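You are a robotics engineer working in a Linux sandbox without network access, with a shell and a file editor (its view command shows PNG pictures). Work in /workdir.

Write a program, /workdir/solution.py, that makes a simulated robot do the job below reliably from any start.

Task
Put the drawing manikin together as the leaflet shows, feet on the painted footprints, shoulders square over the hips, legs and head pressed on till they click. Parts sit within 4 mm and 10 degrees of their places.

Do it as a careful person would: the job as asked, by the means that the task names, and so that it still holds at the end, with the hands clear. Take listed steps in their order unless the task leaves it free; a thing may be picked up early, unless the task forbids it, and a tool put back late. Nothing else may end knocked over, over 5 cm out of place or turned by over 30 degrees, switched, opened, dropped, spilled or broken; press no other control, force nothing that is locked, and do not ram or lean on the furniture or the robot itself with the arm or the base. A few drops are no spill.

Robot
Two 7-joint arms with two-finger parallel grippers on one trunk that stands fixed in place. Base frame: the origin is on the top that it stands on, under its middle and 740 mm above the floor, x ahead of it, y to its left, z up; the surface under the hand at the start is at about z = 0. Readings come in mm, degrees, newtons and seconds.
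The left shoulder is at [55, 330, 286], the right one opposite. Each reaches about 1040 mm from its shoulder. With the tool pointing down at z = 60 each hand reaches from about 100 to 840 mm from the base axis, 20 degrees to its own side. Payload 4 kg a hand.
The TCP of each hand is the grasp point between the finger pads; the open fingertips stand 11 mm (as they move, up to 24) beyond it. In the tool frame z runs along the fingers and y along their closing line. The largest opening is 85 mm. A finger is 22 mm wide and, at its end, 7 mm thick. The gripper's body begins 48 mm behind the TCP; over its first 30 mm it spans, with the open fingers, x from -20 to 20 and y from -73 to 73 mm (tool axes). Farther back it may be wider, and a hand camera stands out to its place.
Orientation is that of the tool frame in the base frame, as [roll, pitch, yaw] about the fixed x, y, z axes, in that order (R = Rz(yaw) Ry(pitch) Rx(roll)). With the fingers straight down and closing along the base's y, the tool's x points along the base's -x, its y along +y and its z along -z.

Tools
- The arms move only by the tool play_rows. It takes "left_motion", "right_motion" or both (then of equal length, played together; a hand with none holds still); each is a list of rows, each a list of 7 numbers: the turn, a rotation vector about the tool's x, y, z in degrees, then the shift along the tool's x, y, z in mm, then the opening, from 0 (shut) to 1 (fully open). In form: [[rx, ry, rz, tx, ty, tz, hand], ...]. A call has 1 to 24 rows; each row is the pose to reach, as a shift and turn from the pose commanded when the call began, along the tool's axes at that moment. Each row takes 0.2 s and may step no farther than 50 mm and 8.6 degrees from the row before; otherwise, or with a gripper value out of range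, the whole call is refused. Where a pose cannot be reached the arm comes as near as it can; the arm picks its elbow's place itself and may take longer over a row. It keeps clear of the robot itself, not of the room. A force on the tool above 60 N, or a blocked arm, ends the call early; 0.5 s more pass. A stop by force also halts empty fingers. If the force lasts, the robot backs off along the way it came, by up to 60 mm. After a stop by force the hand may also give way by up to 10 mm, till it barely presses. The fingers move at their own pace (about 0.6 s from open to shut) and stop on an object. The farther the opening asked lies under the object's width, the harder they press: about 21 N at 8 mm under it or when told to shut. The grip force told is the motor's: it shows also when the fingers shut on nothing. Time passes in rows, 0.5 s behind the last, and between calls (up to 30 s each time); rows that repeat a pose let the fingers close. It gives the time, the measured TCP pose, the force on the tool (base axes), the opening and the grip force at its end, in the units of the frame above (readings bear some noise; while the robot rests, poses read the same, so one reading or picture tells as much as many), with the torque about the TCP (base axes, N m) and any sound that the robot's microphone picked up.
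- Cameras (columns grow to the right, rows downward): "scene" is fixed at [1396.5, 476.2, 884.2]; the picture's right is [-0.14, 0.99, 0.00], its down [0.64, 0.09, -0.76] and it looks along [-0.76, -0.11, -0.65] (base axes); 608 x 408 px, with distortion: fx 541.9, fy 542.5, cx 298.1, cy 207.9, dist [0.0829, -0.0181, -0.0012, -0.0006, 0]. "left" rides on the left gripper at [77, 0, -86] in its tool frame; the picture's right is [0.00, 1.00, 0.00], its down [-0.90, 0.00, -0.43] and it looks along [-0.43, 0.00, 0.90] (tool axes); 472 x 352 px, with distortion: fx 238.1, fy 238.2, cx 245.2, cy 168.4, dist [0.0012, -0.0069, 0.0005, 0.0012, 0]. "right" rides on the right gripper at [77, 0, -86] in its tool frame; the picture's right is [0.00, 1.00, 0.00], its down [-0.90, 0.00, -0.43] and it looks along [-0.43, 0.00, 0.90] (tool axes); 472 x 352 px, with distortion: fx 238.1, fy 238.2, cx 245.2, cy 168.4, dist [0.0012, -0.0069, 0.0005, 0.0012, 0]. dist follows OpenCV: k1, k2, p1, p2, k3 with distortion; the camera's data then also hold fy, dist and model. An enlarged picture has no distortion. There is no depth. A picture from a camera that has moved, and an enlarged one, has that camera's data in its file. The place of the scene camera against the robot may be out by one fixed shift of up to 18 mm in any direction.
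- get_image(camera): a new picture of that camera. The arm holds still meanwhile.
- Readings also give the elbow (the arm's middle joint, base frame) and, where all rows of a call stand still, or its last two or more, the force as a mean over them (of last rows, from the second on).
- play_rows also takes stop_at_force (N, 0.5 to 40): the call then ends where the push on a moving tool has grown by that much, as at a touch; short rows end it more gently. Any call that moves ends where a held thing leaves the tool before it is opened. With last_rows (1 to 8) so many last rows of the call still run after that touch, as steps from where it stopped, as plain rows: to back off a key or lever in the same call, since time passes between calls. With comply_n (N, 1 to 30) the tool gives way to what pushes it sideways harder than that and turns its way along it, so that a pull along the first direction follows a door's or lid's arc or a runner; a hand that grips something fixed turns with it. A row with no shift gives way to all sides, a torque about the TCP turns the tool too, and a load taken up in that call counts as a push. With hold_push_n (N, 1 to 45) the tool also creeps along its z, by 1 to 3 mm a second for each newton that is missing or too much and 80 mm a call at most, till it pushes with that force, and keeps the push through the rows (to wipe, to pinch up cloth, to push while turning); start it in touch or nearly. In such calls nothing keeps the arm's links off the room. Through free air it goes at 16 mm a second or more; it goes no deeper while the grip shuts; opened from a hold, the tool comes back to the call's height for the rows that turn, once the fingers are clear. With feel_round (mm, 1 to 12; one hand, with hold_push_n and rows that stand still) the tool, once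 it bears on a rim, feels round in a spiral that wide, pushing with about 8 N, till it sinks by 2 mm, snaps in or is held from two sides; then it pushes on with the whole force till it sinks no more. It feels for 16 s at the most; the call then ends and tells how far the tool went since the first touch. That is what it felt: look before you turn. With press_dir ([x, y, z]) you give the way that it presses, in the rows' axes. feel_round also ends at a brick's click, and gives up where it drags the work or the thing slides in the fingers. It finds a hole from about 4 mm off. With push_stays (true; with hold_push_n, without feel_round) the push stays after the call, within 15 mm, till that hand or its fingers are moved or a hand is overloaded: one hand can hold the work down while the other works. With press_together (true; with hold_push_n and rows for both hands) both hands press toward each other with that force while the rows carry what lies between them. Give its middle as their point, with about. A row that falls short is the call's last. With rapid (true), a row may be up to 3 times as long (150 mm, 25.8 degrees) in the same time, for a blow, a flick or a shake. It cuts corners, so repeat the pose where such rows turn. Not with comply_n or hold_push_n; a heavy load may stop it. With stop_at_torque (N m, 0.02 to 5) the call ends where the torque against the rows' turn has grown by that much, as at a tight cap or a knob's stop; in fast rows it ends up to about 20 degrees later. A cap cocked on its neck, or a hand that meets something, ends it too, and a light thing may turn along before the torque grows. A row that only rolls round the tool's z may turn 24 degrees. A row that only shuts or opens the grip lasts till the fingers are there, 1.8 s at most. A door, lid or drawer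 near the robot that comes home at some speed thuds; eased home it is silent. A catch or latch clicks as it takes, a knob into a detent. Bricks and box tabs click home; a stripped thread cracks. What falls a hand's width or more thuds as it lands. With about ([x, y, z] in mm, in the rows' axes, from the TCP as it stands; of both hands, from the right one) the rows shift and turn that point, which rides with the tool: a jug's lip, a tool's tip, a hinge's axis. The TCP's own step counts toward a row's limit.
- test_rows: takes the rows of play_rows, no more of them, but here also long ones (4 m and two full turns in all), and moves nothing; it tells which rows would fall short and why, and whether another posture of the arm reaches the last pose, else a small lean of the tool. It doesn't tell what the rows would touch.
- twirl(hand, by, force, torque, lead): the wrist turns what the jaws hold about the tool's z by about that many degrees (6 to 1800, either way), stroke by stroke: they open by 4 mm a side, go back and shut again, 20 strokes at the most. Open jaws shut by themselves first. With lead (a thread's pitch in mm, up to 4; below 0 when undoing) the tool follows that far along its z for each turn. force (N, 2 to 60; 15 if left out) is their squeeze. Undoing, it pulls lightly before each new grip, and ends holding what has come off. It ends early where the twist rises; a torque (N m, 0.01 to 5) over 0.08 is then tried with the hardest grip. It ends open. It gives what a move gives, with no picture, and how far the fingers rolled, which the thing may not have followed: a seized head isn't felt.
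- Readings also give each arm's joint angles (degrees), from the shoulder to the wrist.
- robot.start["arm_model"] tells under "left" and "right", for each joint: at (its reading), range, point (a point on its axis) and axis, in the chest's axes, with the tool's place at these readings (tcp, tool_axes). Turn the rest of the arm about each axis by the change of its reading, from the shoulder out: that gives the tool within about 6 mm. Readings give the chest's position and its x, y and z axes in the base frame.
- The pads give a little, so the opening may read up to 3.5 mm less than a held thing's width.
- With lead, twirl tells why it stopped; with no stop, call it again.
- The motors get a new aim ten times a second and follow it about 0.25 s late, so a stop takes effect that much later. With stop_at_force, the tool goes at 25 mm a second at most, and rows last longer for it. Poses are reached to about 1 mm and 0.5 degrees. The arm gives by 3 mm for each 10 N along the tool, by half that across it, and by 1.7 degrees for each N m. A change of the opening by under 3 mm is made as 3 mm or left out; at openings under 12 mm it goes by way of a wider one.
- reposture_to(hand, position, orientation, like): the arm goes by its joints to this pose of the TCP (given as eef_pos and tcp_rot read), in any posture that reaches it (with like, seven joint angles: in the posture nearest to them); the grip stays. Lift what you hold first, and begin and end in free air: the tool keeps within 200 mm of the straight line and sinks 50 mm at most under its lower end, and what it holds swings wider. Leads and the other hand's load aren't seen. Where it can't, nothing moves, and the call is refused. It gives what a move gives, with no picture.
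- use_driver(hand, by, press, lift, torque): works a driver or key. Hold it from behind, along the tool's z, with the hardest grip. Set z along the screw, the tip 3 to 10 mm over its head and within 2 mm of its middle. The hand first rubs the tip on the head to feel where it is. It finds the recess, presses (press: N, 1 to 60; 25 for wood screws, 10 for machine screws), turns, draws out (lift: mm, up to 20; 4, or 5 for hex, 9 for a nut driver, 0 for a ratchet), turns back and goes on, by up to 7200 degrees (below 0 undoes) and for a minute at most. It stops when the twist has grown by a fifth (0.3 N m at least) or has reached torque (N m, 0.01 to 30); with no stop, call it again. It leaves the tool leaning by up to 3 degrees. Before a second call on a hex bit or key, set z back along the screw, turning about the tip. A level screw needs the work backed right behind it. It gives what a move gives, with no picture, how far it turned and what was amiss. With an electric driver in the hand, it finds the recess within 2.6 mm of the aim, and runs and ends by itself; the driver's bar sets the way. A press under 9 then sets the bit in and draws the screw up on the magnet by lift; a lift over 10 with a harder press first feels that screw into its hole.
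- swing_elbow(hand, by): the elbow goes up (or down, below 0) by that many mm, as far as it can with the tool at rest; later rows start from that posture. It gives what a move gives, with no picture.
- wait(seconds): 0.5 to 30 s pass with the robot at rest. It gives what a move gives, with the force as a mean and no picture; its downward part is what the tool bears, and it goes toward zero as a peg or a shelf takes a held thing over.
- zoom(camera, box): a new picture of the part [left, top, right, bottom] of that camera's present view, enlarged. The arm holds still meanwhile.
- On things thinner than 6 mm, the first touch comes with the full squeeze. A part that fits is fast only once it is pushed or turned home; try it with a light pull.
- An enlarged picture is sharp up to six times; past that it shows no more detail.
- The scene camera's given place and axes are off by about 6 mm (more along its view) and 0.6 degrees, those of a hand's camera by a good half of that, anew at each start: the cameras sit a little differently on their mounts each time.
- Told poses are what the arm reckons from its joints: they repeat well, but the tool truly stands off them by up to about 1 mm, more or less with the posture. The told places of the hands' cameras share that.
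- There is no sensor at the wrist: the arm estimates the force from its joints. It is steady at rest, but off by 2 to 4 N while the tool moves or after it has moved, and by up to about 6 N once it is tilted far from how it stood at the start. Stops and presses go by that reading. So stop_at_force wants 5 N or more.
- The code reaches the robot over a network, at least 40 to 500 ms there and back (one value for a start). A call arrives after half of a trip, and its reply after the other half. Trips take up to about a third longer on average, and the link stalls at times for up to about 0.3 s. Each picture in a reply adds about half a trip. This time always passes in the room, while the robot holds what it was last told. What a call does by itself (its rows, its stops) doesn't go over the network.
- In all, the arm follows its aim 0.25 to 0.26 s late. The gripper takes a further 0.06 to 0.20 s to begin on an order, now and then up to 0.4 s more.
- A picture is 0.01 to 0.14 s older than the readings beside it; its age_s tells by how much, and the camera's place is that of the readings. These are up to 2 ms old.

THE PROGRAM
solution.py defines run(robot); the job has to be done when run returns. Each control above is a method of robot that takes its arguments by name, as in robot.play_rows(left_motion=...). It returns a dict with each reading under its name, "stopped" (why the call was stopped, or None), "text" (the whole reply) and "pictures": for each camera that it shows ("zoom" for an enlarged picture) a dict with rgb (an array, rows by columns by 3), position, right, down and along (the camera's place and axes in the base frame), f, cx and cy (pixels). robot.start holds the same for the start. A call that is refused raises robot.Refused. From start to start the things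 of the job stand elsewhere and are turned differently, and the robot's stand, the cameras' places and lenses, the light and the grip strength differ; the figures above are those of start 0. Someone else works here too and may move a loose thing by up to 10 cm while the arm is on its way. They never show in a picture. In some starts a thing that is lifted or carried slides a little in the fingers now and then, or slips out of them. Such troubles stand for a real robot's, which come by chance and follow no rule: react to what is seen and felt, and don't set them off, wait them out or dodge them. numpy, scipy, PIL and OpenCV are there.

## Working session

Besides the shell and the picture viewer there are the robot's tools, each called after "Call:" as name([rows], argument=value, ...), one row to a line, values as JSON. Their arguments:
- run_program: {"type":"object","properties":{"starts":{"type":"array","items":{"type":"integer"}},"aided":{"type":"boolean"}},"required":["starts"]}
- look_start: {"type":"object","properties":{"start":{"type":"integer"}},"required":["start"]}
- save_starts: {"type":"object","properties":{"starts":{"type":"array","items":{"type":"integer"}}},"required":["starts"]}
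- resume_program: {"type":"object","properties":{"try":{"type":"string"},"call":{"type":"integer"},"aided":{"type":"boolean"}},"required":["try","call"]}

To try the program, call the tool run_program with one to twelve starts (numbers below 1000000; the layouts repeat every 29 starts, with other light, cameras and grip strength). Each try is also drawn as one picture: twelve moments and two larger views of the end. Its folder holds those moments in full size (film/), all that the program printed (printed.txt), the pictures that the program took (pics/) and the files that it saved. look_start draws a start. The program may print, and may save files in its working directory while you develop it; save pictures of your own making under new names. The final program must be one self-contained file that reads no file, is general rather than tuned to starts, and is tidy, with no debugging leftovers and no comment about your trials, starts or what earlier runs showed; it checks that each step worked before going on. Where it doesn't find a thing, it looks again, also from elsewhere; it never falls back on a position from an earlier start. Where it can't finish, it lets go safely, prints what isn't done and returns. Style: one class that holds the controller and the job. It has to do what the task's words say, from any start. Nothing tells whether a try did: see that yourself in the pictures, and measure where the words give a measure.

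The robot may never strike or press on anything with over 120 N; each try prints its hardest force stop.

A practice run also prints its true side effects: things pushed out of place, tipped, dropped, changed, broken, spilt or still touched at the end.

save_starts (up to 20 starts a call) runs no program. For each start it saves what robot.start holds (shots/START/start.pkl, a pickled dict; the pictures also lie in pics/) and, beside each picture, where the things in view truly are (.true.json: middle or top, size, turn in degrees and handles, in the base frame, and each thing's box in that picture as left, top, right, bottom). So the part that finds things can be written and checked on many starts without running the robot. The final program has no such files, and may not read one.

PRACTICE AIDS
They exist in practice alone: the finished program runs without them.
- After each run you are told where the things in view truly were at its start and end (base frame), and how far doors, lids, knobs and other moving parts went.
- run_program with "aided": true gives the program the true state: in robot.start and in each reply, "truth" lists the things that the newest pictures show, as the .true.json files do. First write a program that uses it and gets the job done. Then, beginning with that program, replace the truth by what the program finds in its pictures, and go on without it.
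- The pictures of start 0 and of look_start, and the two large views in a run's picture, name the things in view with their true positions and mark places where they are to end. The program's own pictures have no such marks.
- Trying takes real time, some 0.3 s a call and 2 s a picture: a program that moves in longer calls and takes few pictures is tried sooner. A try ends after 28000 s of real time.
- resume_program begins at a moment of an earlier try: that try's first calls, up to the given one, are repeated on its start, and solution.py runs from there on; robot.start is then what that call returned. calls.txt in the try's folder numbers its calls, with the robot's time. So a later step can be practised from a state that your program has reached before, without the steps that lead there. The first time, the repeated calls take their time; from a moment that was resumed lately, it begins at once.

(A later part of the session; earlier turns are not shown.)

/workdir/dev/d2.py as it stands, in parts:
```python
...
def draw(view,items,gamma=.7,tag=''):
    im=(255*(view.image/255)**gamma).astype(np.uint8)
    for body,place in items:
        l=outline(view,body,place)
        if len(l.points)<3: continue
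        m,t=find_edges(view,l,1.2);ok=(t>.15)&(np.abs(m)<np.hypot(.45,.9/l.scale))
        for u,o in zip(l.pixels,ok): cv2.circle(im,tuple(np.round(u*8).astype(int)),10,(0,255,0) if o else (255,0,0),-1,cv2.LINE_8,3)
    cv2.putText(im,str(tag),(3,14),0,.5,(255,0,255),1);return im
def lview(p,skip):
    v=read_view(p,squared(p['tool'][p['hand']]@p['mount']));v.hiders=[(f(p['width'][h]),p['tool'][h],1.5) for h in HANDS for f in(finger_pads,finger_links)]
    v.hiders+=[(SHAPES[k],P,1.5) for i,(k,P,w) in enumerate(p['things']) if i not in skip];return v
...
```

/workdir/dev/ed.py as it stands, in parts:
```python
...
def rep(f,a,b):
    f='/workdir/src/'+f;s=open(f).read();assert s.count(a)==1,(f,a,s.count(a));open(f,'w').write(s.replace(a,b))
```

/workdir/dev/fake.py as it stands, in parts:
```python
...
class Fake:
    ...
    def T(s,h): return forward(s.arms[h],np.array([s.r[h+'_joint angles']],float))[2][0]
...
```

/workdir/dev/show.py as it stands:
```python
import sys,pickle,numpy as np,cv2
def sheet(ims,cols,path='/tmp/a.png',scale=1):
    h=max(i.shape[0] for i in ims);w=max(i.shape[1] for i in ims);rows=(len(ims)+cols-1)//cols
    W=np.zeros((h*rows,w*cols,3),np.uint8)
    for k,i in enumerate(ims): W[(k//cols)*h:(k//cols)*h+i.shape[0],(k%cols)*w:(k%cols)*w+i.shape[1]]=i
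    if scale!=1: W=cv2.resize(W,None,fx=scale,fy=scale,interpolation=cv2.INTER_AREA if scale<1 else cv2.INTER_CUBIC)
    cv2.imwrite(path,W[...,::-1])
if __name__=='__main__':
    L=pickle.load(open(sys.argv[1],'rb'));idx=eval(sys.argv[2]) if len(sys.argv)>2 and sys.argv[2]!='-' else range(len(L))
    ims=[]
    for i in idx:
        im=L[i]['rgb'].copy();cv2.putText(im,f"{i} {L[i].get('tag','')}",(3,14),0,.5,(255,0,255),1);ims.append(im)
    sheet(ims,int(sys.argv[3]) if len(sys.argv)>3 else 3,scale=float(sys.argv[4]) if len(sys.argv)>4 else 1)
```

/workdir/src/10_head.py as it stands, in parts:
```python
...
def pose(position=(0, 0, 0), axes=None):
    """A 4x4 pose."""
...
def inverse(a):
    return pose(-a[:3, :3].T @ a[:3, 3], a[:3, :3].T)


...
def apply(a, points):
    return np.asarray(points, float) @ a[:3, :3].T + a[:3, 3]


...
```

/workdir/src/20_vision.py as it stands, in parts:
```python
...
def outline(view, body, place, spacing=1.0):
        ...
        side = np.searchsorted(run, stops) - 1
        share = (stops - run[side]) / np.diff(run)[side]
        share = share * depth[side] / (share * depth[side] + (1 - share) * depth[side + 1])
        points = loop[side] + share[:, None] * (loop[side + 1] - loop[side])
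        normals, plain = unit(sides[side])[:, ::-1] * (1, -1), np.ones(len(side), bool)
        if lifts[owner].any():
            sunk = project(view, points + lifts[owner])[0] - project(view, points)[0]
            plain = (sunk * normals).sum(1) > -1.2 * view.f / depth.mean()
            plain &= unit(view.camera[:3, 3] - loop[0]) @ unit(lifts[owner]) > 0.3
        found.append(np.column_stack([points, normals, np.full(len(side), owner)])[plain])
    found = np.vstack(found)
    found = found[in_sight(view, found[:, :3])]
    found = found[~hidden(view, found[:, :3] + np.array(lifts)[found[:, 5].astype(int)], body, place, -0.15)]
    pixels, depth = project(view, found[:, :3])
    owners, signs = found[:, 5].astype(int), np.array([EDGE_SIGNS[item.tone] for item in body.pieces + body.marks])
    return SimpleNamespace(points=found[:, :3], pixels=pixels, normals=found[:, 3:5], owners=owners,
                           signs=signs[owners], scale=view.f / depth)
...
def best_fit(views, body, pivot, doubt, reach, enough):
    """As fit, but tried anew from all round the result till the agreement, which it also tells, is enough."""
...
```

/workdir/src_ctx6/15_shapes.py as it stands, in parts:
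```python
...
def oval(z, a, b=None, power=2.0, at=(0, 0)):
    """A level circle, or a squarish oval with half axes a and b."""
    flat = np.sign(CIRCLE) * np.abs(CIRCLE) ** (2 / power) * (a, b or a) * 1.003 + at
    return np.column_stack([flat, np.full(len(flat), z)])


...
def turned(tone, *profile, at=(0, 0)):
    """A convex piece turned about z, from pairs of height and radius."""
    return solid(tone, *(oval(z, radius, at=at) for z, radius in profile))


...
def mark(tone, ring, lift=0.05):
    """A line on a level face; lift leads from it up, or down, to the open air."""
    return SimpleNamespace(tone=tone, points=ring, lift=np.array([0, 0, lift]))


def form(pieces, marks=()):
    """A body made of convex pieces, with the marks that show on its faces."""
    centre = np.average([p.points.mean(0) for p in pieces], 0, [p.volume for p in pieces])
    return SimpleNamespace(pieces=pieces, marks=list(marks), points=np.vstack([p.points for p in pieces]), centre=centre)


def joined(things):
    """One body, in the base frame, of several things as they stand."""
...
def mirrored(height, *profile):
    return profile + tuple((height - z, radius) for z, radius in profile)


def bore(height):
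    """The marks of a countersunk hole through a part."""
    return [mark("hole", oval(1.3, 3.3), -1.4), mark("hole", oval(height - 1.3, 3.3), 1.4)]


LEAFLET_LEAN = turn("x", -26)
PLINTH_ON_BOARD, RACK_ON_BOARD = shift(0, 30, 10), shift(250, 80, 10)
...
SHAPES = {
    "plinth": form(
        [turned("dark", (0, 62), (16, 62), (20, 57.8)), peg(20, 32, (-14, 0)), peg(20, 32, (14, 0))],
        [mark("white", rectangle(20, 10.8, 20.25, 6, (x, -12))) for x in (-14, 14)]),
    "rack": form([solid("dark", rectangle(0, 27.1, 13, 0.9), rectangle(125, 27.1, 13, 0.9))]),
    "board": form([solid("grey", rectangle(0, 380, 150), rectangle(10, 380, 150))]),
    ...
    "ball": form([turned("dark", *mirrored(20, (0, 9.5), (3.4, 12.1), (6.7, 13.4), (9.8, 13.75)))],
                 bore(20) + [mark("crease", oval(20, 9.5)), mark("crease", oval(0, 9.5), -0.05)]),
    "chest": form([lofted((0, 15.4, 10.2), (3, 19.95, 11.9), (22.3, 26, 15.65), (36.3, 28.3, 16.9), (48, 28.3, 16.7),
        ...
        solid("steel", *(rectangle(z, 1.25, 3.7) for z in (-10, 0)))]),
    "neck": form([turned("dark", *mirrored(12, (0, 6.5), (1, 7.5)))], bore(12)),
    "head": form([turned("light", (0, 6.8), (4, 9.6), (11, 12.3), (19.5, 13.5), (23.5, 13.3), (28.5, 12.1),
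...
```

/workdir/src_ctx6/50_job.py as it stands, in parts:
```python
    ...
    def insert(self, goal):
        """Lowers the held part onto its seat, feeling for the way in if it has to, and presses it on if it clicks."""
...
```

```bash
cd /workdir/runs; for r in 016*153 016*155 016*165 016*158 016*161 014*134 014*123; do echo $r; grep -E -B5 "fit inspect .*" $r/detail.txt | grep -E "stop_at_force': 7|fit inspect|hold_push" | sed -E 's/q \[[^]]*\]//; s/\(right hand\)|\(left hand\)//; s/the force on the tool changed.*//' | cut -c1-150; done
```

```text
016_start153
  94.7 play r 9 {'stop_at_force': 7} [ 439.7 -358.7  152. ]  F [-0.4  0.4  3.6] w 22.4 23.5 ["stopped in row 9 : 
  96.3 play r 5 {'hold_push_n': 22} [ 440.2 -359.2  147.9]  F [-3.4  2.7 18.6] w 22.4 24.3 ['heard: snap']
       fit inspect 35 ['leg'] [-0.1 -0.   1. ] [-0.   0.4 -0.3] 0.81
 128.2 play r 9 {'stop_at_force': 7} [ 420.4 -340.   152.6]  F [0.1 1.  2.9] w 22.4 24.1 ["stopped in row 9 : 
 129.8 play r 5 {'hold_push_n': 22} [ 420.1 -339.5  149.8]  F [-3.2  1.8 19.4] w 22.4 24.3 ['heard: snap']
       fit inspect 46 ['leg'] [0.1 0.  1.4] [ 0.   0.2 -0.3] 0.72
 194.0 play r 8 {'stop_at_force': 7} [ 429.2 -348.6  183.2]  F [-2.   0.9  4.3] w 31.6 24.1 
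       fit inspect 57 ['hips'] [ 0.2 -0.  -0.2] [-0.   0.9 -1.1] 0.71
 235.8 play r 19 {'stop_at_force': 7} [ 429.4 -350.2  213.7]  F [-0.9  1.4  5.7] w 27.2 23.7 
       fit inspect 70 ['ball'] [-0.1 -0.1  1. ] [0.4 0.1 1.1] 0.81
       fit inspect 82 ['chest'] [ 0.3  0.1 -0.3] [-0.4  2.1  0.1] 0.8
 318.4 play r 8 {'stop_at_force': 7} [ 399.8 -319.5  264. ]  F [-0.2  2.8  2.5] w 18.8 23.4 
       fit inspect 90 ['arm'] [ 0.  -0.2 -0.5] [0.2 0.5 0.2] 0.98
 355.5 play r 8 {'stop_at_force': 7} [ 459.4 -379.   271.9]  F [-1.5  1.   2.9] w 18.8 23.8 
       fit inspect 99 ['arm'] [ 0.1  0.2 -1.5] [-0.2 -0.4  0.3] 0.62
 390.0 play r 10 {'stop_at_force': 7} [ 433.1 -340.5  298.3]  F [-1.2 -0.1  2.3] w 14.8 23.4 ["stopped in row 7 : 
       fit inspect 109 ['neck'] [0.  0.  2.3] [-0.1  0.2  0. ] 0.32
       fit inspect 110 ['neck'] [-0.1  0.   4.7] [-0.  -0.2 -0.1] 0.37
       fit inspect 111 ['neck'] [-0.6  0.3 22.3] [-0.9 -1.9 -0.4] 0.56
 411.0 play r 4 {'hold_push_n': 12} [ 428.6 -349.8  304.8]  F [-0.2  0.4 10.7] w 14.8 24.1 
       fit inspect 113 ['neck'] [-0.1  0.   4.1] [-0.1 -0.3 -0.1] 0.13
       fit inspect 114 ['neck'] [ 0.1 -0.1 -2.6] [0.4 0.6 0.1] 0.18
       fit inspect 115 ['neck'] [-0.2  0.2  6.5] [-0.6 -1.2  0.5] 0.24
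       fit inspect 116 ['neck'] [-0.1  0.1  6.3] [-0.2 -0.3 -0. ] 0.18
 520.6 play r 11 {'stop_at_force': 7} [ 429.5 -351.7  315.8]  F [-2.1  1.6  2.7] w 26.4 23.4 ["stopped in row 4 : 
 535.0 play r 2 {'hold_push_n': 10, 'feel_round': 4} [ 430.4 -346.9  298.9]  F [ 0.1 -0.1  0.7] w 26.4 24.1 ['the right tool went since the first touc
       fit inspect 146 ['head'] [ 0.  -0.1  1.6] [-0.6  0.1 -0.8] 0.85
016_start155
       fit inspect 43 ['leg'] [-0.   0.  -0.8] [-0.6 -0.2  0.2] 0.06
       fit inspect 44 ['leg'] [ 0.  -0.   0.5] [ 0.6 -0.1 -0.1] 0.03
 267.3 play r 9 {'stop_at_force': 7} [ 410.2 -322.9  149.4]  F [0.3 0.2 5.8] w 22.3 43.8 
 269.1 play r 5 {'hold_push_n': 22} [ 410.9 -323.4  146.6]  F [-1.6 -1.7 20.1] w 22.3 43.6 ['heard: snap']
       fit inspect 66 ['leg'] [-0.  -0.   0.9] [-0.1 -0.3 -0.9] 0.83
 409.3 play r 9 {'stop_at_force': 7} [ 439.3 -358.9  152.1]  F [-0.2 -1.2 -0.6] w 22.3 44.1 ["stopped in row 9 : 
 411.0 play r 5 {'hold_push_n': 22} [ 440.4 -359.1  151. ]  F [-2.7 -2.4 21.7] w 22.3 43.8 ['heard: snap']
       fit inspect 89 ['leg'] [-0.1  0.1  1.5] [-0.  -0.2 -0.4] 0.8
 445.6 play r 9 {'stop_at_force': 7} [ 428.8 -348.6  188.7]  F [ 1.3 -1.1  3.7] w 31.3 41.9 
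       fit inspect 98 ['hips'] [-0.1 -0.2 -0.4] [-0.  -0.5  0.2] 0.7
 491.7 play r 19 {'stop_at_force': 7} [ 429.4 -348.   216.1]  F [0.5 0.2 0.1] w 27.1 43.3 ["stopped in row 19 : 
       fit inspect 109 ['ball'] [-0.1 -0.1  0.4] [ 0.1  0.1 -0.1] 0.81
 622.2 play r 9 {'stop_at_force': 7} [ 429.8 -350.1  256.9]  F [ 1.6 -1.9 -1. ] w 33.6 43.2 
       fit inspect 132 ['chest'] [ 0.   0.2 -1.1] [-0.4  0.3 -1. ] 0.85
 664.9 play r 8 {'stop_at_force': 7} [ 399.3 -317.9  264.2]  F [ 1.  -0.3  2.5] w 18.9 43.8 
       fit inspect 140 ['arm'] [ 0.   0.  -1.2] [-0.2  0.2  0.8] 0.92
 701.4 play r 8 {'stop_at_force': 7} [ 456.8 -379.4  275. ]  F [ 0.9 -1.2  1.5] w 18.9 44.2 
       fit inspect 149 ['arm'] [ 0.1  0.2 -1.2] [-0.3 -0.3 -0. ] 0.58
 739.4 play r 14 {'stop_at_force': 7} [ 432.2 -354.8  285.1]  F [-0.1  0.9  3.9] w 15.2 43.9 
       fit inspect 158 ['neck'] [-0.1 -0.1 -0.2] [ 0.2 -0.  -0.1] 0.81
 778.6 play r 8 {'stop_at_force': 7} [ 429.8 -348.3  310.8]  F [ 0.1 -1.3  0.3] w 26.9 43.8 ["stopped in row 8 : 
 780.3 play r 5 {'hold_push_n': 22} [ 430.2 -348.5  305. ]  F [-1.5 -0.1 20.8] w 26.9 43.8 ['heard: snap']
       fit inspect 168 ['head'] [0.  0.1 1. ] [-0.8  0.3  0.2] 0.72
016_start165
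 166.2 play r 9 {'stop_at_force': 7} [ 441.4 -359.1  148.6]  F [-1.   1.8  3.6] w 22.5 31.1 
 167.7 play r 5 {'hold_push_n': 22} [ 441.6 -359.5  146.1]  F [-5.9 -0.7 21.8] w 22.5 30.5 ['heard: snap']
       fit inspect 47 ['leg'] [-0.1  0.1  0.8] [-0.2 -0.   0. ] 0.79
 203.5 play r 9 {'stop_at_force': 7} [ 416.  -335.   146.6]  F [-0.9  1.3  3.4] w 22.5 30.9 
 205.0 play r 5 {'hold_push_n': 22} [ 417.4 -335.1  145.7]  F [-3.1  0.1 22.4] w 22.5 31.2 ['heard: snap']
       fit inspect 56 ['leg'] [-0.1  0.1  2.3] [ 0.2 -0.3 -1.3] 0.67
 262.9 play r 9 {'stop_at_force': 7} [ 432.6 -344.6  177.4]  F [0.7 1.4 0.5] w 53.5 31.2 
       fit inspect 66 ['hips'] [-0.   0.3 -0.7] [0.2 0.  0.1] 0.8
 298.1 play r 19 {'stop_at_force': 7} [ 427.9 -345.5  212.3]  F [ 0.  -0.4  2.3] w 26.9 30.9 
       fit inspect 76 ['ball'] [0.2 0.2 0.4] [-0.4  0.  -0.6] 0.79
 555.0 play r 9 {'stop_at_force': 7} [ 425.7 -346.4  251.8]  F [-1.6  0.   3.3] w 33.2 31.3 ['hardest press of base, trunk or arm so far: 261 N', 'sto
       fit inspect 99 ['chest'] [-0.2 -0.2  0.1] [ 0.2 -0.5  0.4] 0.82
 604.9 play r 8 {'stop_at_force': 7} [ 399.9 -320.2  269. ]  F [-0.5 -0.4  3.1] w 18.5 30.5 ['hardest press of base, trunk or arm so far: 261 N', 'sto
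       fit inspect 108 ['arm'] [-0.  -0.2 -0.6] [ 0.8  1.4 -0.7] 0.71
 647.1 play r 8 {'stop_at_force': 7} [ 461.4 -380.8  266.4]  F [0.1 0.8 0.3] w 18.9 30.6 ['hardest press of base, trunk or arm so far: 261 N', 'stops 
       fit inspect 118 ['arm'] [ 0.1  0.1 -1.4] [-0.5  0.2 -0. ] 0.84
016_start158
 107.2 play r 9 {'stop_at_force': 7} [ 439.6 -358.3  171.5]  F [ 2.5 -0.3  0.3] w 20.7 40.0 ["stopped in row 9 : 
 108.9 play r 5 {'hold_push_n': 22} [ 440.  -357.5  170.6]  F [-1.4  0.2 21.2] w 20.7 40.3 ['heard: snap']
       fit inspect 53 ['leg'] [-0.  -0.1  1.4] [0.2 0.  0.4] 0.77
       fit inspect 68 ['leg'] [-0. -0.  0.] [ 0.4 -0.2 -0. ] 0.02
 425.0 play r 9 {'stop_at_force': 7} [ 418.6 -338.4  151.2]  F [0.8 0.3 0.1] w 22.5 40.1 ["stopped in row 9 : 
 426.8 play r 5 {'hold_push_n': 22} [ 419.4 -338.4  149. ]  F [-4.  -1.7 21.3] w 22.5 39.9 ['heard: snap']
       fit inspect 83 ['leg'] [0.1 0.  1.5] [ 0.  -0.1  0.7] 0.79
 503.1 play r 8 {'stop_at_force': 7} [ 434.5 -343.3  179.3]  F [-1.  -1.2  2.7] w 53.7 39.3 
       fit inspect 93 ['hips'] [-0.   0.1 -0.2] [-0.6 -0.2 -0.4] 0.7
 537.5 play r 19 {'stop_at_force': 7} [ 429.7 -348.2  214.9]  F [0.9 0.7 0.5] w 27.3 39.6 ["stopped in row 19 : 
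       fit inspect 104 ['ball'] [-0.1 -0.2  0.5] [ 0.4  0.  -0.1] 0.79
 570.4 play r 9 {'stop_at_force': 7} [ 429.9 -348.4  255.8]  F [0.1 1.  1.2] w 33.6 40.0 
       fit inspect 115 ['chest'] [ 0.1 -0.2 -0.3] [-0.2  0.2 -0.1] 0.8
 623.5 play r 8 {'stop_at_force': 7} [ 400.7 -318.2  263.4]  F [1.6 0.6 0.5] w 18.3 39.5 
       fit inspect 123 ['arm'] [ 0.1  0.  -2.6] [ 0.4  1.1 -0.9] 0.54
 702.9 play r 8 {'stop_at_force': 7} [ 459.  -379.4  270.8]  F [-0.3 -2.4  0.3] w 18.9 40.1 
       fit inspect 131 ['arm'] [ 0.1  0.1 -0.7] [-0.9  2.6  0.1] 0.59
 734.8 play r 14 {'stop_at_force': 7} [ 429.8 -349.1  283.3]  F [ 0.7 -0.5  2.5] w 15.3 39.8 
       fit inspect 140 ['neck'] [-0.1 -0.1 -0. ] [ 0.2 -0.2  0.3] 0.67
 767.7 play r 9 {'stop_at_force': 7} [ 429.6 -348.5  299.8]  F [ 0.1 -0.4 -1.6] w 26.1 39.6 ["stopped in row 7 : 
 769.4 play r 5 {'hold_push_n': 22} [ 430.2 -349.5  292.9]  F [-2.2 -0.6 19.8] w 26.1 40.0 ['heard: snap']
       fit inspect 149 ['head'] [ 0.  -0.   0.1] [-0.6  0.6 -0.4] 0.67
016_start161
  92.6 play r 9 {'stop_at_force': 7} [ 418.8 -338.9  149.6]  F [0.5 0.5 1.3] w 22.0 32.1 ["stopped in row 9 : 
  94.4 play r 5 {'hold_push_n': 22} [ 419.5 -338.9  146.3]  F [-0.4  1.4 17.9] w 22.0 31.5 ['heard: snap']
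       fit inspect 33 ['leg'] [ 0.1 -0.1  1.2] [ 0.  -0.1  0.4] 0.84
 169.7 play r 9 {'stop_at_force': 7} [ 454.5 -349.7   88.8]  F [-1.4  0.2  5.3] w 17.2 31.7 
 171.4 play r 5 {'hold_push_n': 22} [ 455.6 -349.2   78.8]  F [-2.4  1.5 13.1] w 16.5 31.3 
       fit inspect 48 ['leg'] [-0.2  0.   1.5] [ 0.2 -0.1 -2.2] 0.85
 181.6 play r 9 {'stop_at_force': 7} [ 437.6 -361.4  194.1]  F [-0.2  0.   2. ] w 0.0 26.1 ["stopped in row 9 : 
 184.0 play r 8 {'hold_push_n': 32} [ 438.8 -362.6  192. ]  F [-4.8  0.6 30.1] w 0.0 25.7 ['heard: snap']
       fit inspect 49 ['leg'] [-0.1 -0.1  1. ] [ 0.4 -0.2 -3.4] 0.7
 221.4 play r 9 {'stop_at_force': 7} [ 430.4 -348.5  183.3]  F [-0.5  0.3  3.7] w 31.9 31.3 
       fit inspect 59 ['hips'] [ 0.1  0.2 -0.1] [-0.2  0.4 -0.2] 0.72
 254.9 play r 18 {'stop_at_force': 7} [ 429.1 -348.6  214.1]  F [0.5 1.1 3.6] w 27.3 31.7 
       fit inspect 68 ['ball'] [0.  0.  0.7] [-0.2 -0.2 -0.1] 0.83
 286.3 play r 9 {'stop_at_force': 7} [ 430.  -347.9  254.9]  F [-0.6  0.5  2.9] w 33.2 31.9 
       fit inspect 79 ['chest'] [-0.1 -0.2 -0. ] [-0.  -0.2  0.4] 0.83
 335.8 play r 8 {'stop_at_force': 7} [ 398.3 -317.3  272.5]  F [-0.6  0.3  0.3] w 18.5 31.3 ["stopped in row 6 : 
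 339.3 play r 2 {'hold_push_n': 10, 'feel_round': 4} [ 395.6 -314.4  258.8]  F [-0.2  0.9  2.4] w 18.5 32.0 ['the right tool went since the first touc
       fit inspect 88 ['arm'] [ 0.   0.  -1.2] [-0.2  0.1 -0.5] 0.95
 377.0 play r 8 {'stop_at_force': 7} [ 460.6 -377.8  273.1]  F [-0.2 -0.2  0.5] w 18.7 32.0 
       fit inspect 98 ['arm'] [ 0.1 -0.2 -1. ] [-0.1  0.9 -0.7] 0.52
 416.3 play r 14 {'stop_at_force': 7} [ 431.6 -348.   283.1]  F [-1.1  0.7  3.5] w 15.2 32.0 
       fit inspect 108 ['neck'] [-0.1  0.   0. ] [-0.1 -0.   0.2] 0.81
 461.7 play r 8 {'stop_at_force': 7} [ 430.8 -346.4  298.7]  F [-1.1  1.1  1.1] w 26.0 31.4 ["stopped in row 8 : 
 463.4 play r 5 {'hold_push_n': 22} [ 431.4 -346.9  291.2]  F [-0.9  1.2 16.3] w 26.0 31.8 ['heard: snap']
       fit inspect 118 ['head'] [-0.1 -0.1  0.4] [ 1.   0.  -0.3] 0.76
014_start134
 172.2 play r 9 {'stop_at_force': 7} [ 438.1 -358.1  152.2]  F [0.4 1.8 4.8] w 22.4 23.8 
 174.1 play r 5 {'hold_push_n': 22} [ 439.4 -358.1  146.2]  F [-0.1  0.5 17. ] w 22.4 23.4 ['heard: snap']
       fit inspect 41 ['leg'] [-0.   0.   0.7] [ 0.1 -0.1  0.8] 0.75
 225.9 play r 9 {'stop_at_force': 7} [ 420.3 -338.8  152.2]  F [-0.1  0.4  3. ] w 22.4 23.6 ["stopped in row 9 : 
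 227.9 play r 5 {'hold_push_n': 22} [ 420.5 -338.7  148.2]  F [-1.6  0.4 17.4] w 22.4 24.0 ['heard: snap']
       fit inspect 52 ['leg'] [0.1 0.1 0.9] [ 0.1 -0.1 -1.5] 0.83
 284.9 play r 9 {'stop_at_force': 7} [ 429.9 -349.2  184.2]  F [0.1 0.1 4.8] w 31.7 23.9 
       fit inspect 64 ['hips'] [-0.2 -0.3  0.3] [-0.  -0.6  0.4] 0.66
 340.3 play r 19 {'stop_at_force': 7} [ 431.5 -348.7  213.9]  F [-0.1  0.7  1. ] w 27.3 23.7 ["stopped in row 19 : 
       fit inspect 74 ['ball'] [-0.1  0.2  0.4] [-0.3 -0.1 -0.3] 0.84
 375.7 play r 9 {'stop_at_force': 7} [ 429.2 -349.   256.6]  F [-0.6  0.4  0.1] w 33.5 23.6 
       fit inspect 83 ['chest'] [ 0.1 -0.1 -1. ] [-0.1  0.4 -0.6] 0.81
 439.8 play r 8 {'stop_at_force': 7} [ 458.1 -378.2  278.5]  F [ 0.9 -0.7  2.6] w 18.7 24.4 ["stopped in row 7 : 
 443.2 play r 2 {'hold_push_n': 10, 'feel_round': 4} [ 459.6 -379.2  263.5]  F [ 0.5 -0.6  2.9] w 18.7 23.5 ['the right tool went since the first touc
       fit inspect 93 ['arm'] [-0.  -0.  -0.4] [ 0.7  1.8 -0.2] 0.55
       fit inspect 99 ['arm'] [ 0.2 -0.   5.5] [ 0.   0.2 -1.1] 0.13
 583.8 play r 8 {'stop_at_force': 7} [ 401.4 -318.9  262.9]  F [0.  0.2 2.1] w 18.5 24.1 
       fit inspect 120 ['arm'] [ 0.1 -0.1 -1.2] [ 0.1 -0.1 -0.4] 0.87
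 627.7 play r 14 {'stop_at_force': 7} [ 429.6 -348.1  283.7]  F [-0.6  0.1  0.9] w 15.1 23.8 
       fit inspect 129 ['neck'] [ 0.  -0.1  7.1] [ 0.5  0.1 -0.1] 0.35
       fit inspect 130 ['neck'] [-0.   0.   0.4] [-0.   0.  -0.2] 0.0
       fit inspect 131 ['neck'] [-0.  -0.   0.3] [ 0.1 -0.1 -0.2] 0.0
       fit inspect 132 ['neck'] [-0.  -0.1  0.3] [ 0.2 -0.1  0.2] 0.0
 817.4 play r 8 {'stop_at_force': 7} [ 432.5 -351.8  303.1]  F [-0.5 -1.8  2.9] w 26.5 24.1 ["stopped in row 7 : 
 819.3 play r 5 {'hold_push_n': 22} [ 432.2 -351.8  297.5]  F [ 0.2 -2.  19.1] w 26.5 24.5 ['heard: snap']
       fit inspect 158 ['head'] [-0.1 -0.   1.5] [-0.1 -0.7  0.4] 0.69
014_start123
 246.8 play l 9 {'stop_at_force': 7} [419.2 339.5 151.3]  F [ 1.1 -0.8  2.4] w 22.3 26.1 ["stopped in row 9 : 
 248.5 play l 5 {'hold_push_n': 22} [420.3 338.8 146.5]  F [-2.9 -1.9 17.4] w 22.3 26.4 ['heard: snap']
       fit inspect 31 ['leg'] [-0.1 -0.1  1.1] [ 0.1 -0.1 -0.2] 0.75
 285.2 play l 9 {'stop_at_force': 7} [439.8 359.2 151.9]  F [ 0.1 -0.1  1.7] w 22.3 25.5 ["stopped in row 9 : 
 286.9 play l 5 {'hold_push_n': 22} [440.  359.7 147.3]  F [-1.6 -1.4 17.8] w 22.0 25.5 ['heard: snap']
       fit inspect 41 ['leg'] [0.2 0.1 1.8] [ 0.1 -0.   0.8] 0.75
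 326.1 play l 9 {'stop_at_force': 7} [430.3 349.9 192. ]  F [ 1.  -1.2  0.6] w 31.6 26.2 ["stopped in row 7 : 
       fit inspect 50 ['hips'] [-0.2 -0.2  0.1] [ 0.  -0.6  0.5] 0.68
 358.6 play l 19 {'stop_at_force': 7} [429.8 349.2 213.9]  F [-0.5 -0.3  5.3] w 27.3 25.8 
       fit inspect 60 ['ball'] [-0.  -0.1  0.6] [ 0.1 -0.   0.7] 0.86
 396.3 play l 9 {'stop_at_force': 7} [429.5 349.4 256.9]  F [-0.1  0.7  0.4] w 33.5 26.1 
       fit inspect 71 ['chest'] [ 0.  -0.2 -1.3] [ 0.2 -0.3 -0.1] 0.8
 451.4 play l 8 {'stop_at_force': 7} [457.9 377.9 261.8]  F [ 2.  -0.4  2.6] w 18.3 25.9 
       fit inspect 81 ['arm'] [ 0.1  0.2 -1.7] [-0.4 -0.1 -0.1] 0.5
 493.0 play l 8 {'stop_at_force': 7} [391.2 311.5 268.4]  F [0.5 0.4 0.3] w 18.9 25.7 
       fit inspect 91 ['arm'] [ 0.1 -0.2 -1.1] [-0.7  0.3  0.2] 0.64
       fit inspect 95 ['neck'] [ 0. -0. -0.] [ 0.  0. -0.] 0.0
 541.6 play l 14 {'stop_at_force': 7} [430.2 349.  284.4]  F [1.3 0.5 4.9] w 15.2 25.7 
       fit inspect 106 ['neck'] [ 0.1 -0.1 -0.1] [ 0.2  0.2 -0.4] 0.0
       fit inspect 107 ['neck'] [ 0.1 -0.1 -0.1] [0.4 0.3 0.1] 0.0
       fit inspect 108 ['neck'] [ 0.1 -0.   0.3] [ 0.1  0.6 -0.4] 0.0
       fit inspect 109 ['neck'] [ 0.1 -0.1 -0.2] [ 0.4  0.3 -0.1] 0.93
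 586.7 play l 8 {'stop_at_force': 7} [429.9 348.7 304.4]  F [0.8 0.2 0.9] w 26.4 25.7 ["stopped in row 7 : 
 588.4 play l 5 {'hold_push_n': 22} [430.9 348.7 298.3]  F [-1.4 -0.3 18.9] w 26.4 25.6 ['heard: snap']
       fit inspect 118 ['head'] [-0. -0.  1.] [ 0.2 -0.  -0.1] 0.83
```

```bash
cd /workdir/dev; cat > /tmp/t1.py <<'E'
import sys;sys.path.insert(0,'/workdir/dev')
from d2 import *
def load(r): return pickle.load(open(glob.glob(f'/workdir/runs/{r}')[0]+'/log.pkl','rb'))
L=load('016*153');ims=[]
for i in (104,105,107):
    p=L[i];sel=[n for n,t in enumerate(p['things']) if t[0]=='neck'];P=p['things'][sel[0]][1];T=p['tool']['right'];v=lview(p,sel)
    print(i,(inverse(T)@P)[:3,2:].T)
    for k in range(5):
        piv=pose(apply(P,(0,0,6)),T[:3,:3]);b=joined([SimpleNamespace(kind='neck',place=P)])
        if k==0: ims.append(draw(v,[(b,np.eye(4))],tag=str(i)))
        m,s=best_fit([v],b,piv,(5,.4,4,2,12,8),3,.8);P=m@P;print('  ',(inverse(T)@P)[:3,2].round(3).tolist(),apply(inverse(T)@P,(0,0,6)),round(s,2))
    ims.append(draw(v,[(b,m)],tag=str(i)))
sheet(ims,3)
E
OMP_NUM_THREADS=1 python3 /tmp/t1.py
```

```text
104 [[ 1.  -0.   0.3]
 [-6.2  0.  89.1]]
   [0.96, -0.0, 0.281] [ 0.5 -0.1 88.3] 1.0
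   [0.958, -0.0, 0.285] [ 0.7 -0.1 87.8] 1.0
   [0.958, -0.0, 0.286] [ 0.7 -0.1 87.7] 1.0
   [0.958, -0.0, 0.286] [ 0.7 -0.1 87.7] 1.0
   [0.958, -0.0, 0.286] [ 0.7 -0.1 87.7] 1.0
105 [[ 1.   0.   0.3]
 [-6.2 -0.  17.7]]
   [0.683, 0.005, 0.731] [ 0.4  0.  17.5] 0.85
   [0.664, 0.004, 0.747] [ 0.1  0.  18. ] 0.81
   [0.668, 0.008, 0.745] [-0.4  0.  18.5] 0.85
   [0.662, 0.011, 0.75] [ 0.4  0.  18.6] 0.15
   [0.658, 0.012, 0.753] [ 0.4  0.  18.6] 0.15
107 [[ 0.7  0.   0.7]
 [-3.7 -0.  13.1]]
   [0.54, 0.004, 0.842] [ 0.9 -0.  16.8] 0.71
   [0.527, 0.004, 0.85] [ 0.6 -0.  17.3] 0.69
   [0.517, 0.005, 0.856] [ 0.2 -0.1 17.8] 0.71
   [0.509, 0.008, 0.861] [-0.1 -0.1 18.2] 0.71
   [0.503, 0.01, 0.864] [-0.3 -0.1 18.5] 0.71
```

View /tmp/a.png

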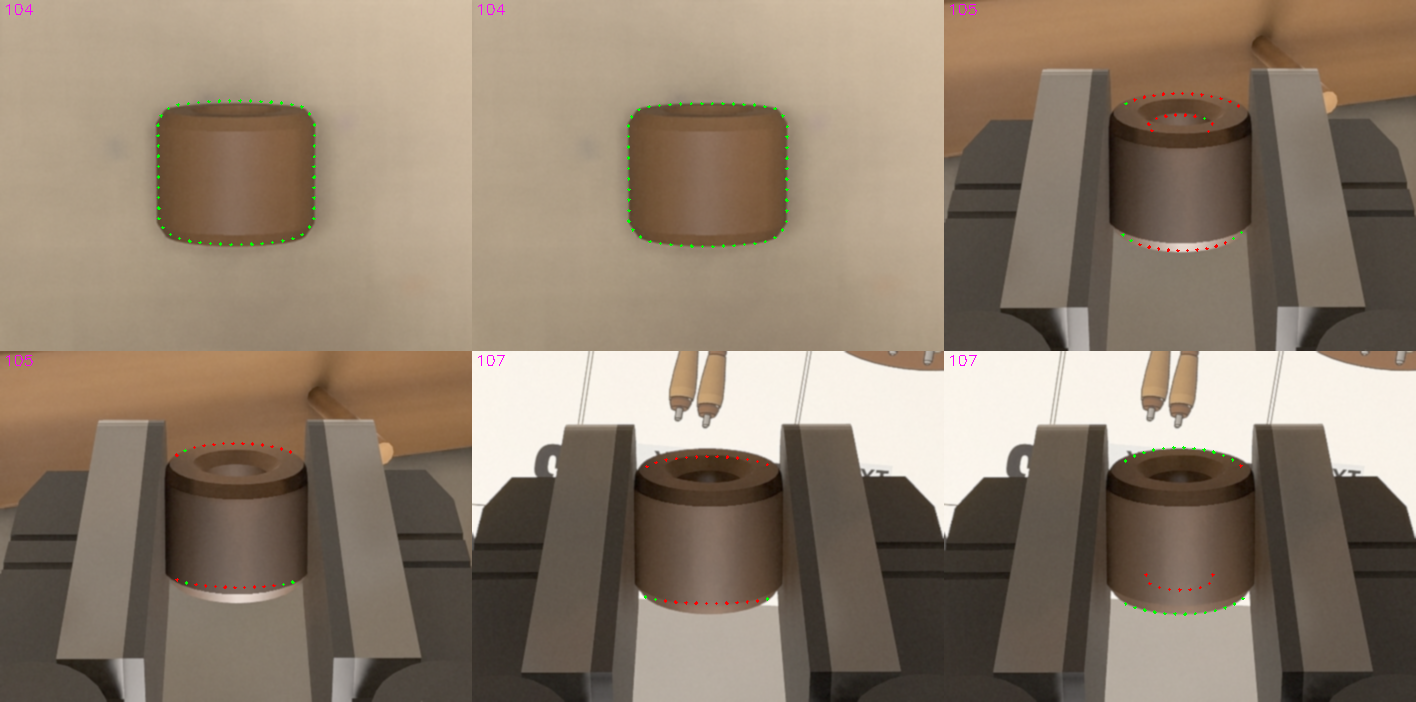

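```bash
cd /workdir; cat > /tmp/e1.py <<'E'
import sys;sys.path.insert(0,'/workdir/dev')
from ed import *
rep('/workdir/src/15_shapes.py','''    "neck": form([turned("dark", *mirrored(12, (0, 6.5), (1, 7.5)))], bore(12)),''',
'''    "neck": form([turned("dark", *mirrored(12, (0, 6.5), (1, 7.5)))], bore(12) + creases(12, (0, 4.7), (0, 6.5), (1, 7.5))),''')
rep('/workdir/src/15_shapes.py','''bore(20) + [mark("crease", oval(20, 9.5)), mark("crease", oval(0, 9.5), -0.05)]),''','''bore(20) + creases(20, (0, 9.5))),''')
rep('/workdir/src/15_shapes.py','''LEAFLET_LEAN = ''','''def creases(height, *rings):
    """The marks of ring-shaped edges at both ends of a part, from pairs of height and radius."""
    return [mark("crease", oval(z, radius), 0.05 if z > height / 2 else -0.05) for z, radius in mirrored(height, *rings)]


LEAFLET_LEAN = ''')
E
cat dev/ed.py; python3 /tmp/e1.py
cat > /tmp/t4.py <<'E'
import sys;sys.path.insert(0,'/workdir/dev')
from d2 import *
ims=[]
for r in sorted(glob.glob('/workdir/runs/01[46]*')):
    if not os.path.exists(r+'/log.pkl'): continue
    L=pickle.load(open(r+'/log.pkl','rb'));n=0
    for i,p in enumerate(L):
        sel=[n for n,t in enumerate(p['things']) if t[0]==sys.argv[1] and t[2]=='held']
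        if not sel or p['tag']!='look_at': continue
        P=p['things'][sel[0]][1];T=p['tool'][p['hand']];v=lview(p,sel);k=sys.argv[1]
        piv=pose(apply(P,SHAPES[k].centre),T[:3,:3]);b=joined([SimpleNamespace(kind=k,place=P)]);out=''
        for d,reach in (((3,.4,1,1,4,3),1.5),((3,.4,1,1,4,3),3),((5,.4,4,2,12,8),3)):
            m,s=best_fit([v],b,piv,d,reach,.8);e=inverse(piv)@m@piv;out+=f' | {e[:3,3]} {Rotation.from_matrix(e[:3,:3]).as_rotvec(degrees=True)} {s:.2f}'
            if reach==1.5: m0=m
        print(r[-7:],i,out)
        if n==0: ims.append(draw(v,[(b,m0)],tag=r[-3:]+' '+str(i)))
        n+=1
sheet(ims,3)
E
OMP_NUM_THREADS=1 python3 /tmp/t4.py neck
```

```text
def sub(f,a,b,new):
    f='/workdir/src/'+f;s=open(f).read();i=s.index(a);j=s.index(b,i) if b else len(s);open(f,'w').write(s[:i]+new+s[j:])
def rep(f,a,b):
    f='/workdir/src/'+f;s=open(f).read();assert s.count(a)==1,(f,a,s.count(a));open(f,'w').write(s.replace(a,b))
tart123 102  | [-0.3  0.1 -0.4] [ 0.  -0.6  0. ] 0.92 | [-0.3  0.1 -0.4] [ 0.  -0.6  0. ] 0.90 | [-0.1  0.1 -0.8] [ 0.2 -1.4  0.3] 0.90
tart123 104  | [ 0.2  0.  -0.2] [ 0.  -0.5  0. ] 0.92 | [ 0.2  0.  -0.2] [ 0.1 -0.5  0. ] 0.92 | [ 0.4  0.  -0.6] [ 0.1 -1.3 -0.1] 0.90
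tart134 125  | [-0.6 -0.1 -0.8] [-0.1 -0.4  0. ] 1.00 | [-0.6 -0.1 -0.8] [-0.1 -0.5  0. ] 1.00 | [ 0.2 -0.  -2. ] [-0.3 -1.5  0.5] 1.00
tart134 127  | [ 0.4  0.  -0.5] [-0.1 -0.3  0.1] 0.96 | [ 0.4  0.  -0.5] [-0.1 -0.3  0.1] 0.96 | [ 0.9  0.1 -1.2] [-0.3 -1.3  1. ] 0.96
tart153 105  | [ 0.5 -0.   0.2] [ 0.  -2.3 -0.1] 0.54 | [-4.6  0.  -0.4] [-0.  -0.7  0. ] 0.25 | [ 0.8  0.  -1.8] [  0.  -32.1   0.1] 0.85
tart153 107  | [4.7 0.  0.3] [ 0.  -0.7 -0. ] 0.08 | [ 0.6 -0.  -0.5] [ 0.  -6.1 -0.2] 0.73 | [ 0.5 -0.  -0.7] [  0.  -10.4  -0.1] 0.71
tart155 154  | [-0.7  0.1 -0.5] [ 0.  -0.8 -0.1] 0.98 | [-1.1  0.1 -0.3] [ 0.1 -0.1 -0.2] 0.84 | [ 1.   0.2 -2.9] [ 0.1  2.  -0.3] 1.00
tart155 156  | [ 0.1  0.  -0.2] [ 0.   0.1 -0.1] 0.82 | [ 0.2  0.  -0.2] [ 0.  -0.1 -0.1] 0.87 | [ 2.1  0.2 -2.6] [ 0.1  2.  -0. ] 1.00
tart158 136  | [-0.5 -0.  -0.6] [-0.  -0.2  0.1] 0.98 | [-0.5 -0.  -0.6] [-0.  -0.2  0.1] 0.98 | [ 0.  -0.  -1.3] [-0.1 -0.8  0.5] 1.00
tart158 138  | [ 0.2  0.  -0.3] [0.  0.4 0.1] 1.00 | [ 0.2  0.  -0.3] [0.  0.4 0.1] 1.00 | [ 0.5  0.  -0.6] [0.  0.3 0.9] 1.00
tart161 104  | [-0.7  0.2 -0.6] [ 0.1 -0.5 -0. ] 0.83 | [-0.7  0.2 -0.7] [ 0.1 -0.4 -0.1] 0.81 | [-0.1  0.2 -1.6] [ 0.2 -2.4  0.2] 0.85
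tart161 106  | [ 0.3  0.  -0.4] [ 0.  -0.3 -0.1] 0.88 | [ 0.3  0.  -0.4] [ 0.  -0.3 -0.1] 0.88 | [ 0.7  0.  -0.9] [ 0.  -1.8  0.2] 0.94Traceback (most recent call last):
  File "/tmp/e1.py", line 3, in <module>
    rep('/workdir/src/15_shapes.py','''    "neck": form([turned("dark", *mirrored(12, (0, 6.5), (1, 7.5)))], bore(12)),''',
    ~~~^^^^^^^^^^^^^^^^^^^^^^^^^^^^^^^^^^^^^^^^^^^^^^^^^^^^^^^^^^^^^^^^^^^^^^^^^^^^^^^^^^^^^^^^^^^^^^^^^^^^^^^^^^^^^^^^^^^^
    '''    "neck": form([turned("dark", *mirrored(12, (0, 6.5), (1, 7.5)))], bore(12) + creases(12, (0, 4.7), (0, 6.5), (1, 7.5))),''')
    ^^^^^^^^^^^^^^^^^^^^^^^^^^^^^^^^^^^^^^^^^^^^^^^^^^^^^^^^^^^^^^^^^^^^^^^^^^^^^^^^^^^^^^^^^^^^^^^^^^^^^^^^^^^^^^^^^^^^^^^^^^^^^^^^^^^
  File "/workdir/dev/ed.py", line 4, in rep
    f='/workdir/src/'+f;s=open(f).read();assert s.count(a)==1,(f,a,s.count(a));open(f,'w').write(s.replace(a,b))
                          ~~~~^^^
FileNotFoundError: [Errno 2] No such file or directory: '/workdir/src//workdir/src/15_shapes.py'
```

View /tmp/a.png

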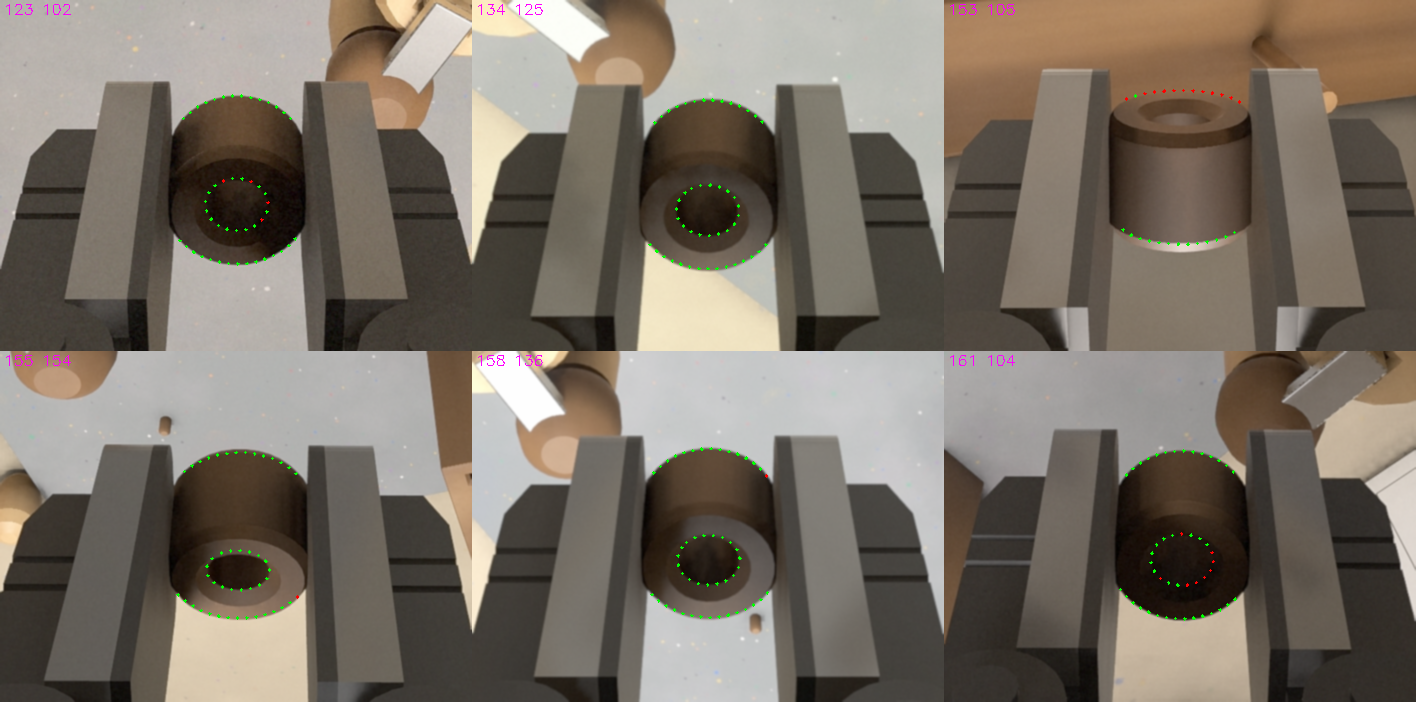

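```bash
cd /workdir; sed -i "s#/workdir/src/##g" /tmp/e1.py; python3 /tmp/e1.py; sed -i 's/unit(lifts\[owner\]) > 0.3/unit(lifts[owner]) > 0.2/' src/20_vision.py; OMP_NUM_THREADS=1 python3 /tmp/t4.py neck
```

```text
tart123 102  | [-0.3  0.1 -0.5] [ 0.1 -1.4  0.1] 0.86 | [-0.3  0.1 -0.5] [ 0.1 -1.3  0.1] 0.88 | [-0.   0.1 -0.9] [ 0.2 -1.4  0.8] 0.86
tart123 104  | [ 0.2  0.  -0.3] [ 0.  -1.1  0.1] 0.83 | [ 0.2  0.  -0.3] [ 0.  -1.1  0.1] 0.83 | [ 0.4  0.  -0.5] [ 0.1 -1.1  0.2] 0.82
tart134 125  | [-0.5 -0.1 -1. ] [ 0.  -2.   0.1] 0.86 | [-0.5 -0.1 -1. ] [ 0.1 -2.1  0.1] 0.85 | [ 0.3 -0.  -2. ] [-0.2 -2.1  0.6] 0.88
tart134 127  | [ 0.5  0.  -0.7] [ 0.  -1.5  0.1] 0.85 | [ 0.5  0.  -0.7] [ 0.  -1.5  0.1] 0.85 | [ 1.   0.1 -1.3] [-0.2 -1.6  0.9] 0.87
tart153 105  | [ 0.1 -0.   0.2] [-0.  -7.5  0.1] 0.73 | [ 0.  -0.   0.2] [ 0.  -7.5  0.1] 0.73 | [-3.3  0.   4.3] [-0. -3.  0.] 0.66
tart153 107  | [ 0.5 -0.  -0.6] [ 0.  -8.  -0.1] 0.41 | [ 0.4 -0.  -0.6] [ 0.  -8.3 -0.1] 0.41 | [ 0. -0. -0.] [  0.  -11.2  -0.2] 0.40
tart155 154  | [-0.7  0.1 -0.6] [ 0.1 -2.1 -0.1] 0.88 | [-0.9  0.1 -0.4] [ 0.1 -2.5 -0.2] 0.90 | [ 1.   0.2 -2.8] [-0.1  0.9  0.6] 0.84
tart155 156  | [ 0.3  0.1 -0.3] [ 0.  -2.4 -0. ] 0.88 | [ 0.1  0.1 -0.2] [-0.  -1.2  0.1] 0.86 | [ 1.8  0.2 -2.2] [-0.2 -1.9  0.7] 0.84
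tart158 136  | [-0.3 -0.  -0.8] [-0.  -1.9  0. ] 0.87 | [-0.3 -0.  -0.8] [-0.  -1.9  0. ] 0.89 | [ 0.2  0.  -1.5] [-0.1 -2.1 -0.2] 0.89
tart158 138  | [ 0.3  0.  -0.5] [ 0.  -1.3  0. ] 0.88 | [ 0.3  0.  -0.4] [ 0.  -1.1  0. ] 0.89 | [ 0.6  0.  -0.8] [ 0.2 -1.4  0.6] 0.90
tart161 104  | [-0.6  0.2 -0.8] [ 0.  -1.4 -0. ] 0.81 | [-0.6  0.2 -0.8] [ 0.1 -1.5 -0.1] 0.81 | [-0.1  0.2 -1.6] [ 0.2 -1.5  0.3] 0.81
tart161 106  | [ 0.4  0.  -0.5] [ 0.1 -1.1 -0. ] 0.88 | [ 0.4  0.  -0.5] [ 0.1 -1.1 -0. ] 0.87 | [ 0.6  0.  -0.9] [ 0.3 -1.1  0. ] 0.85
```

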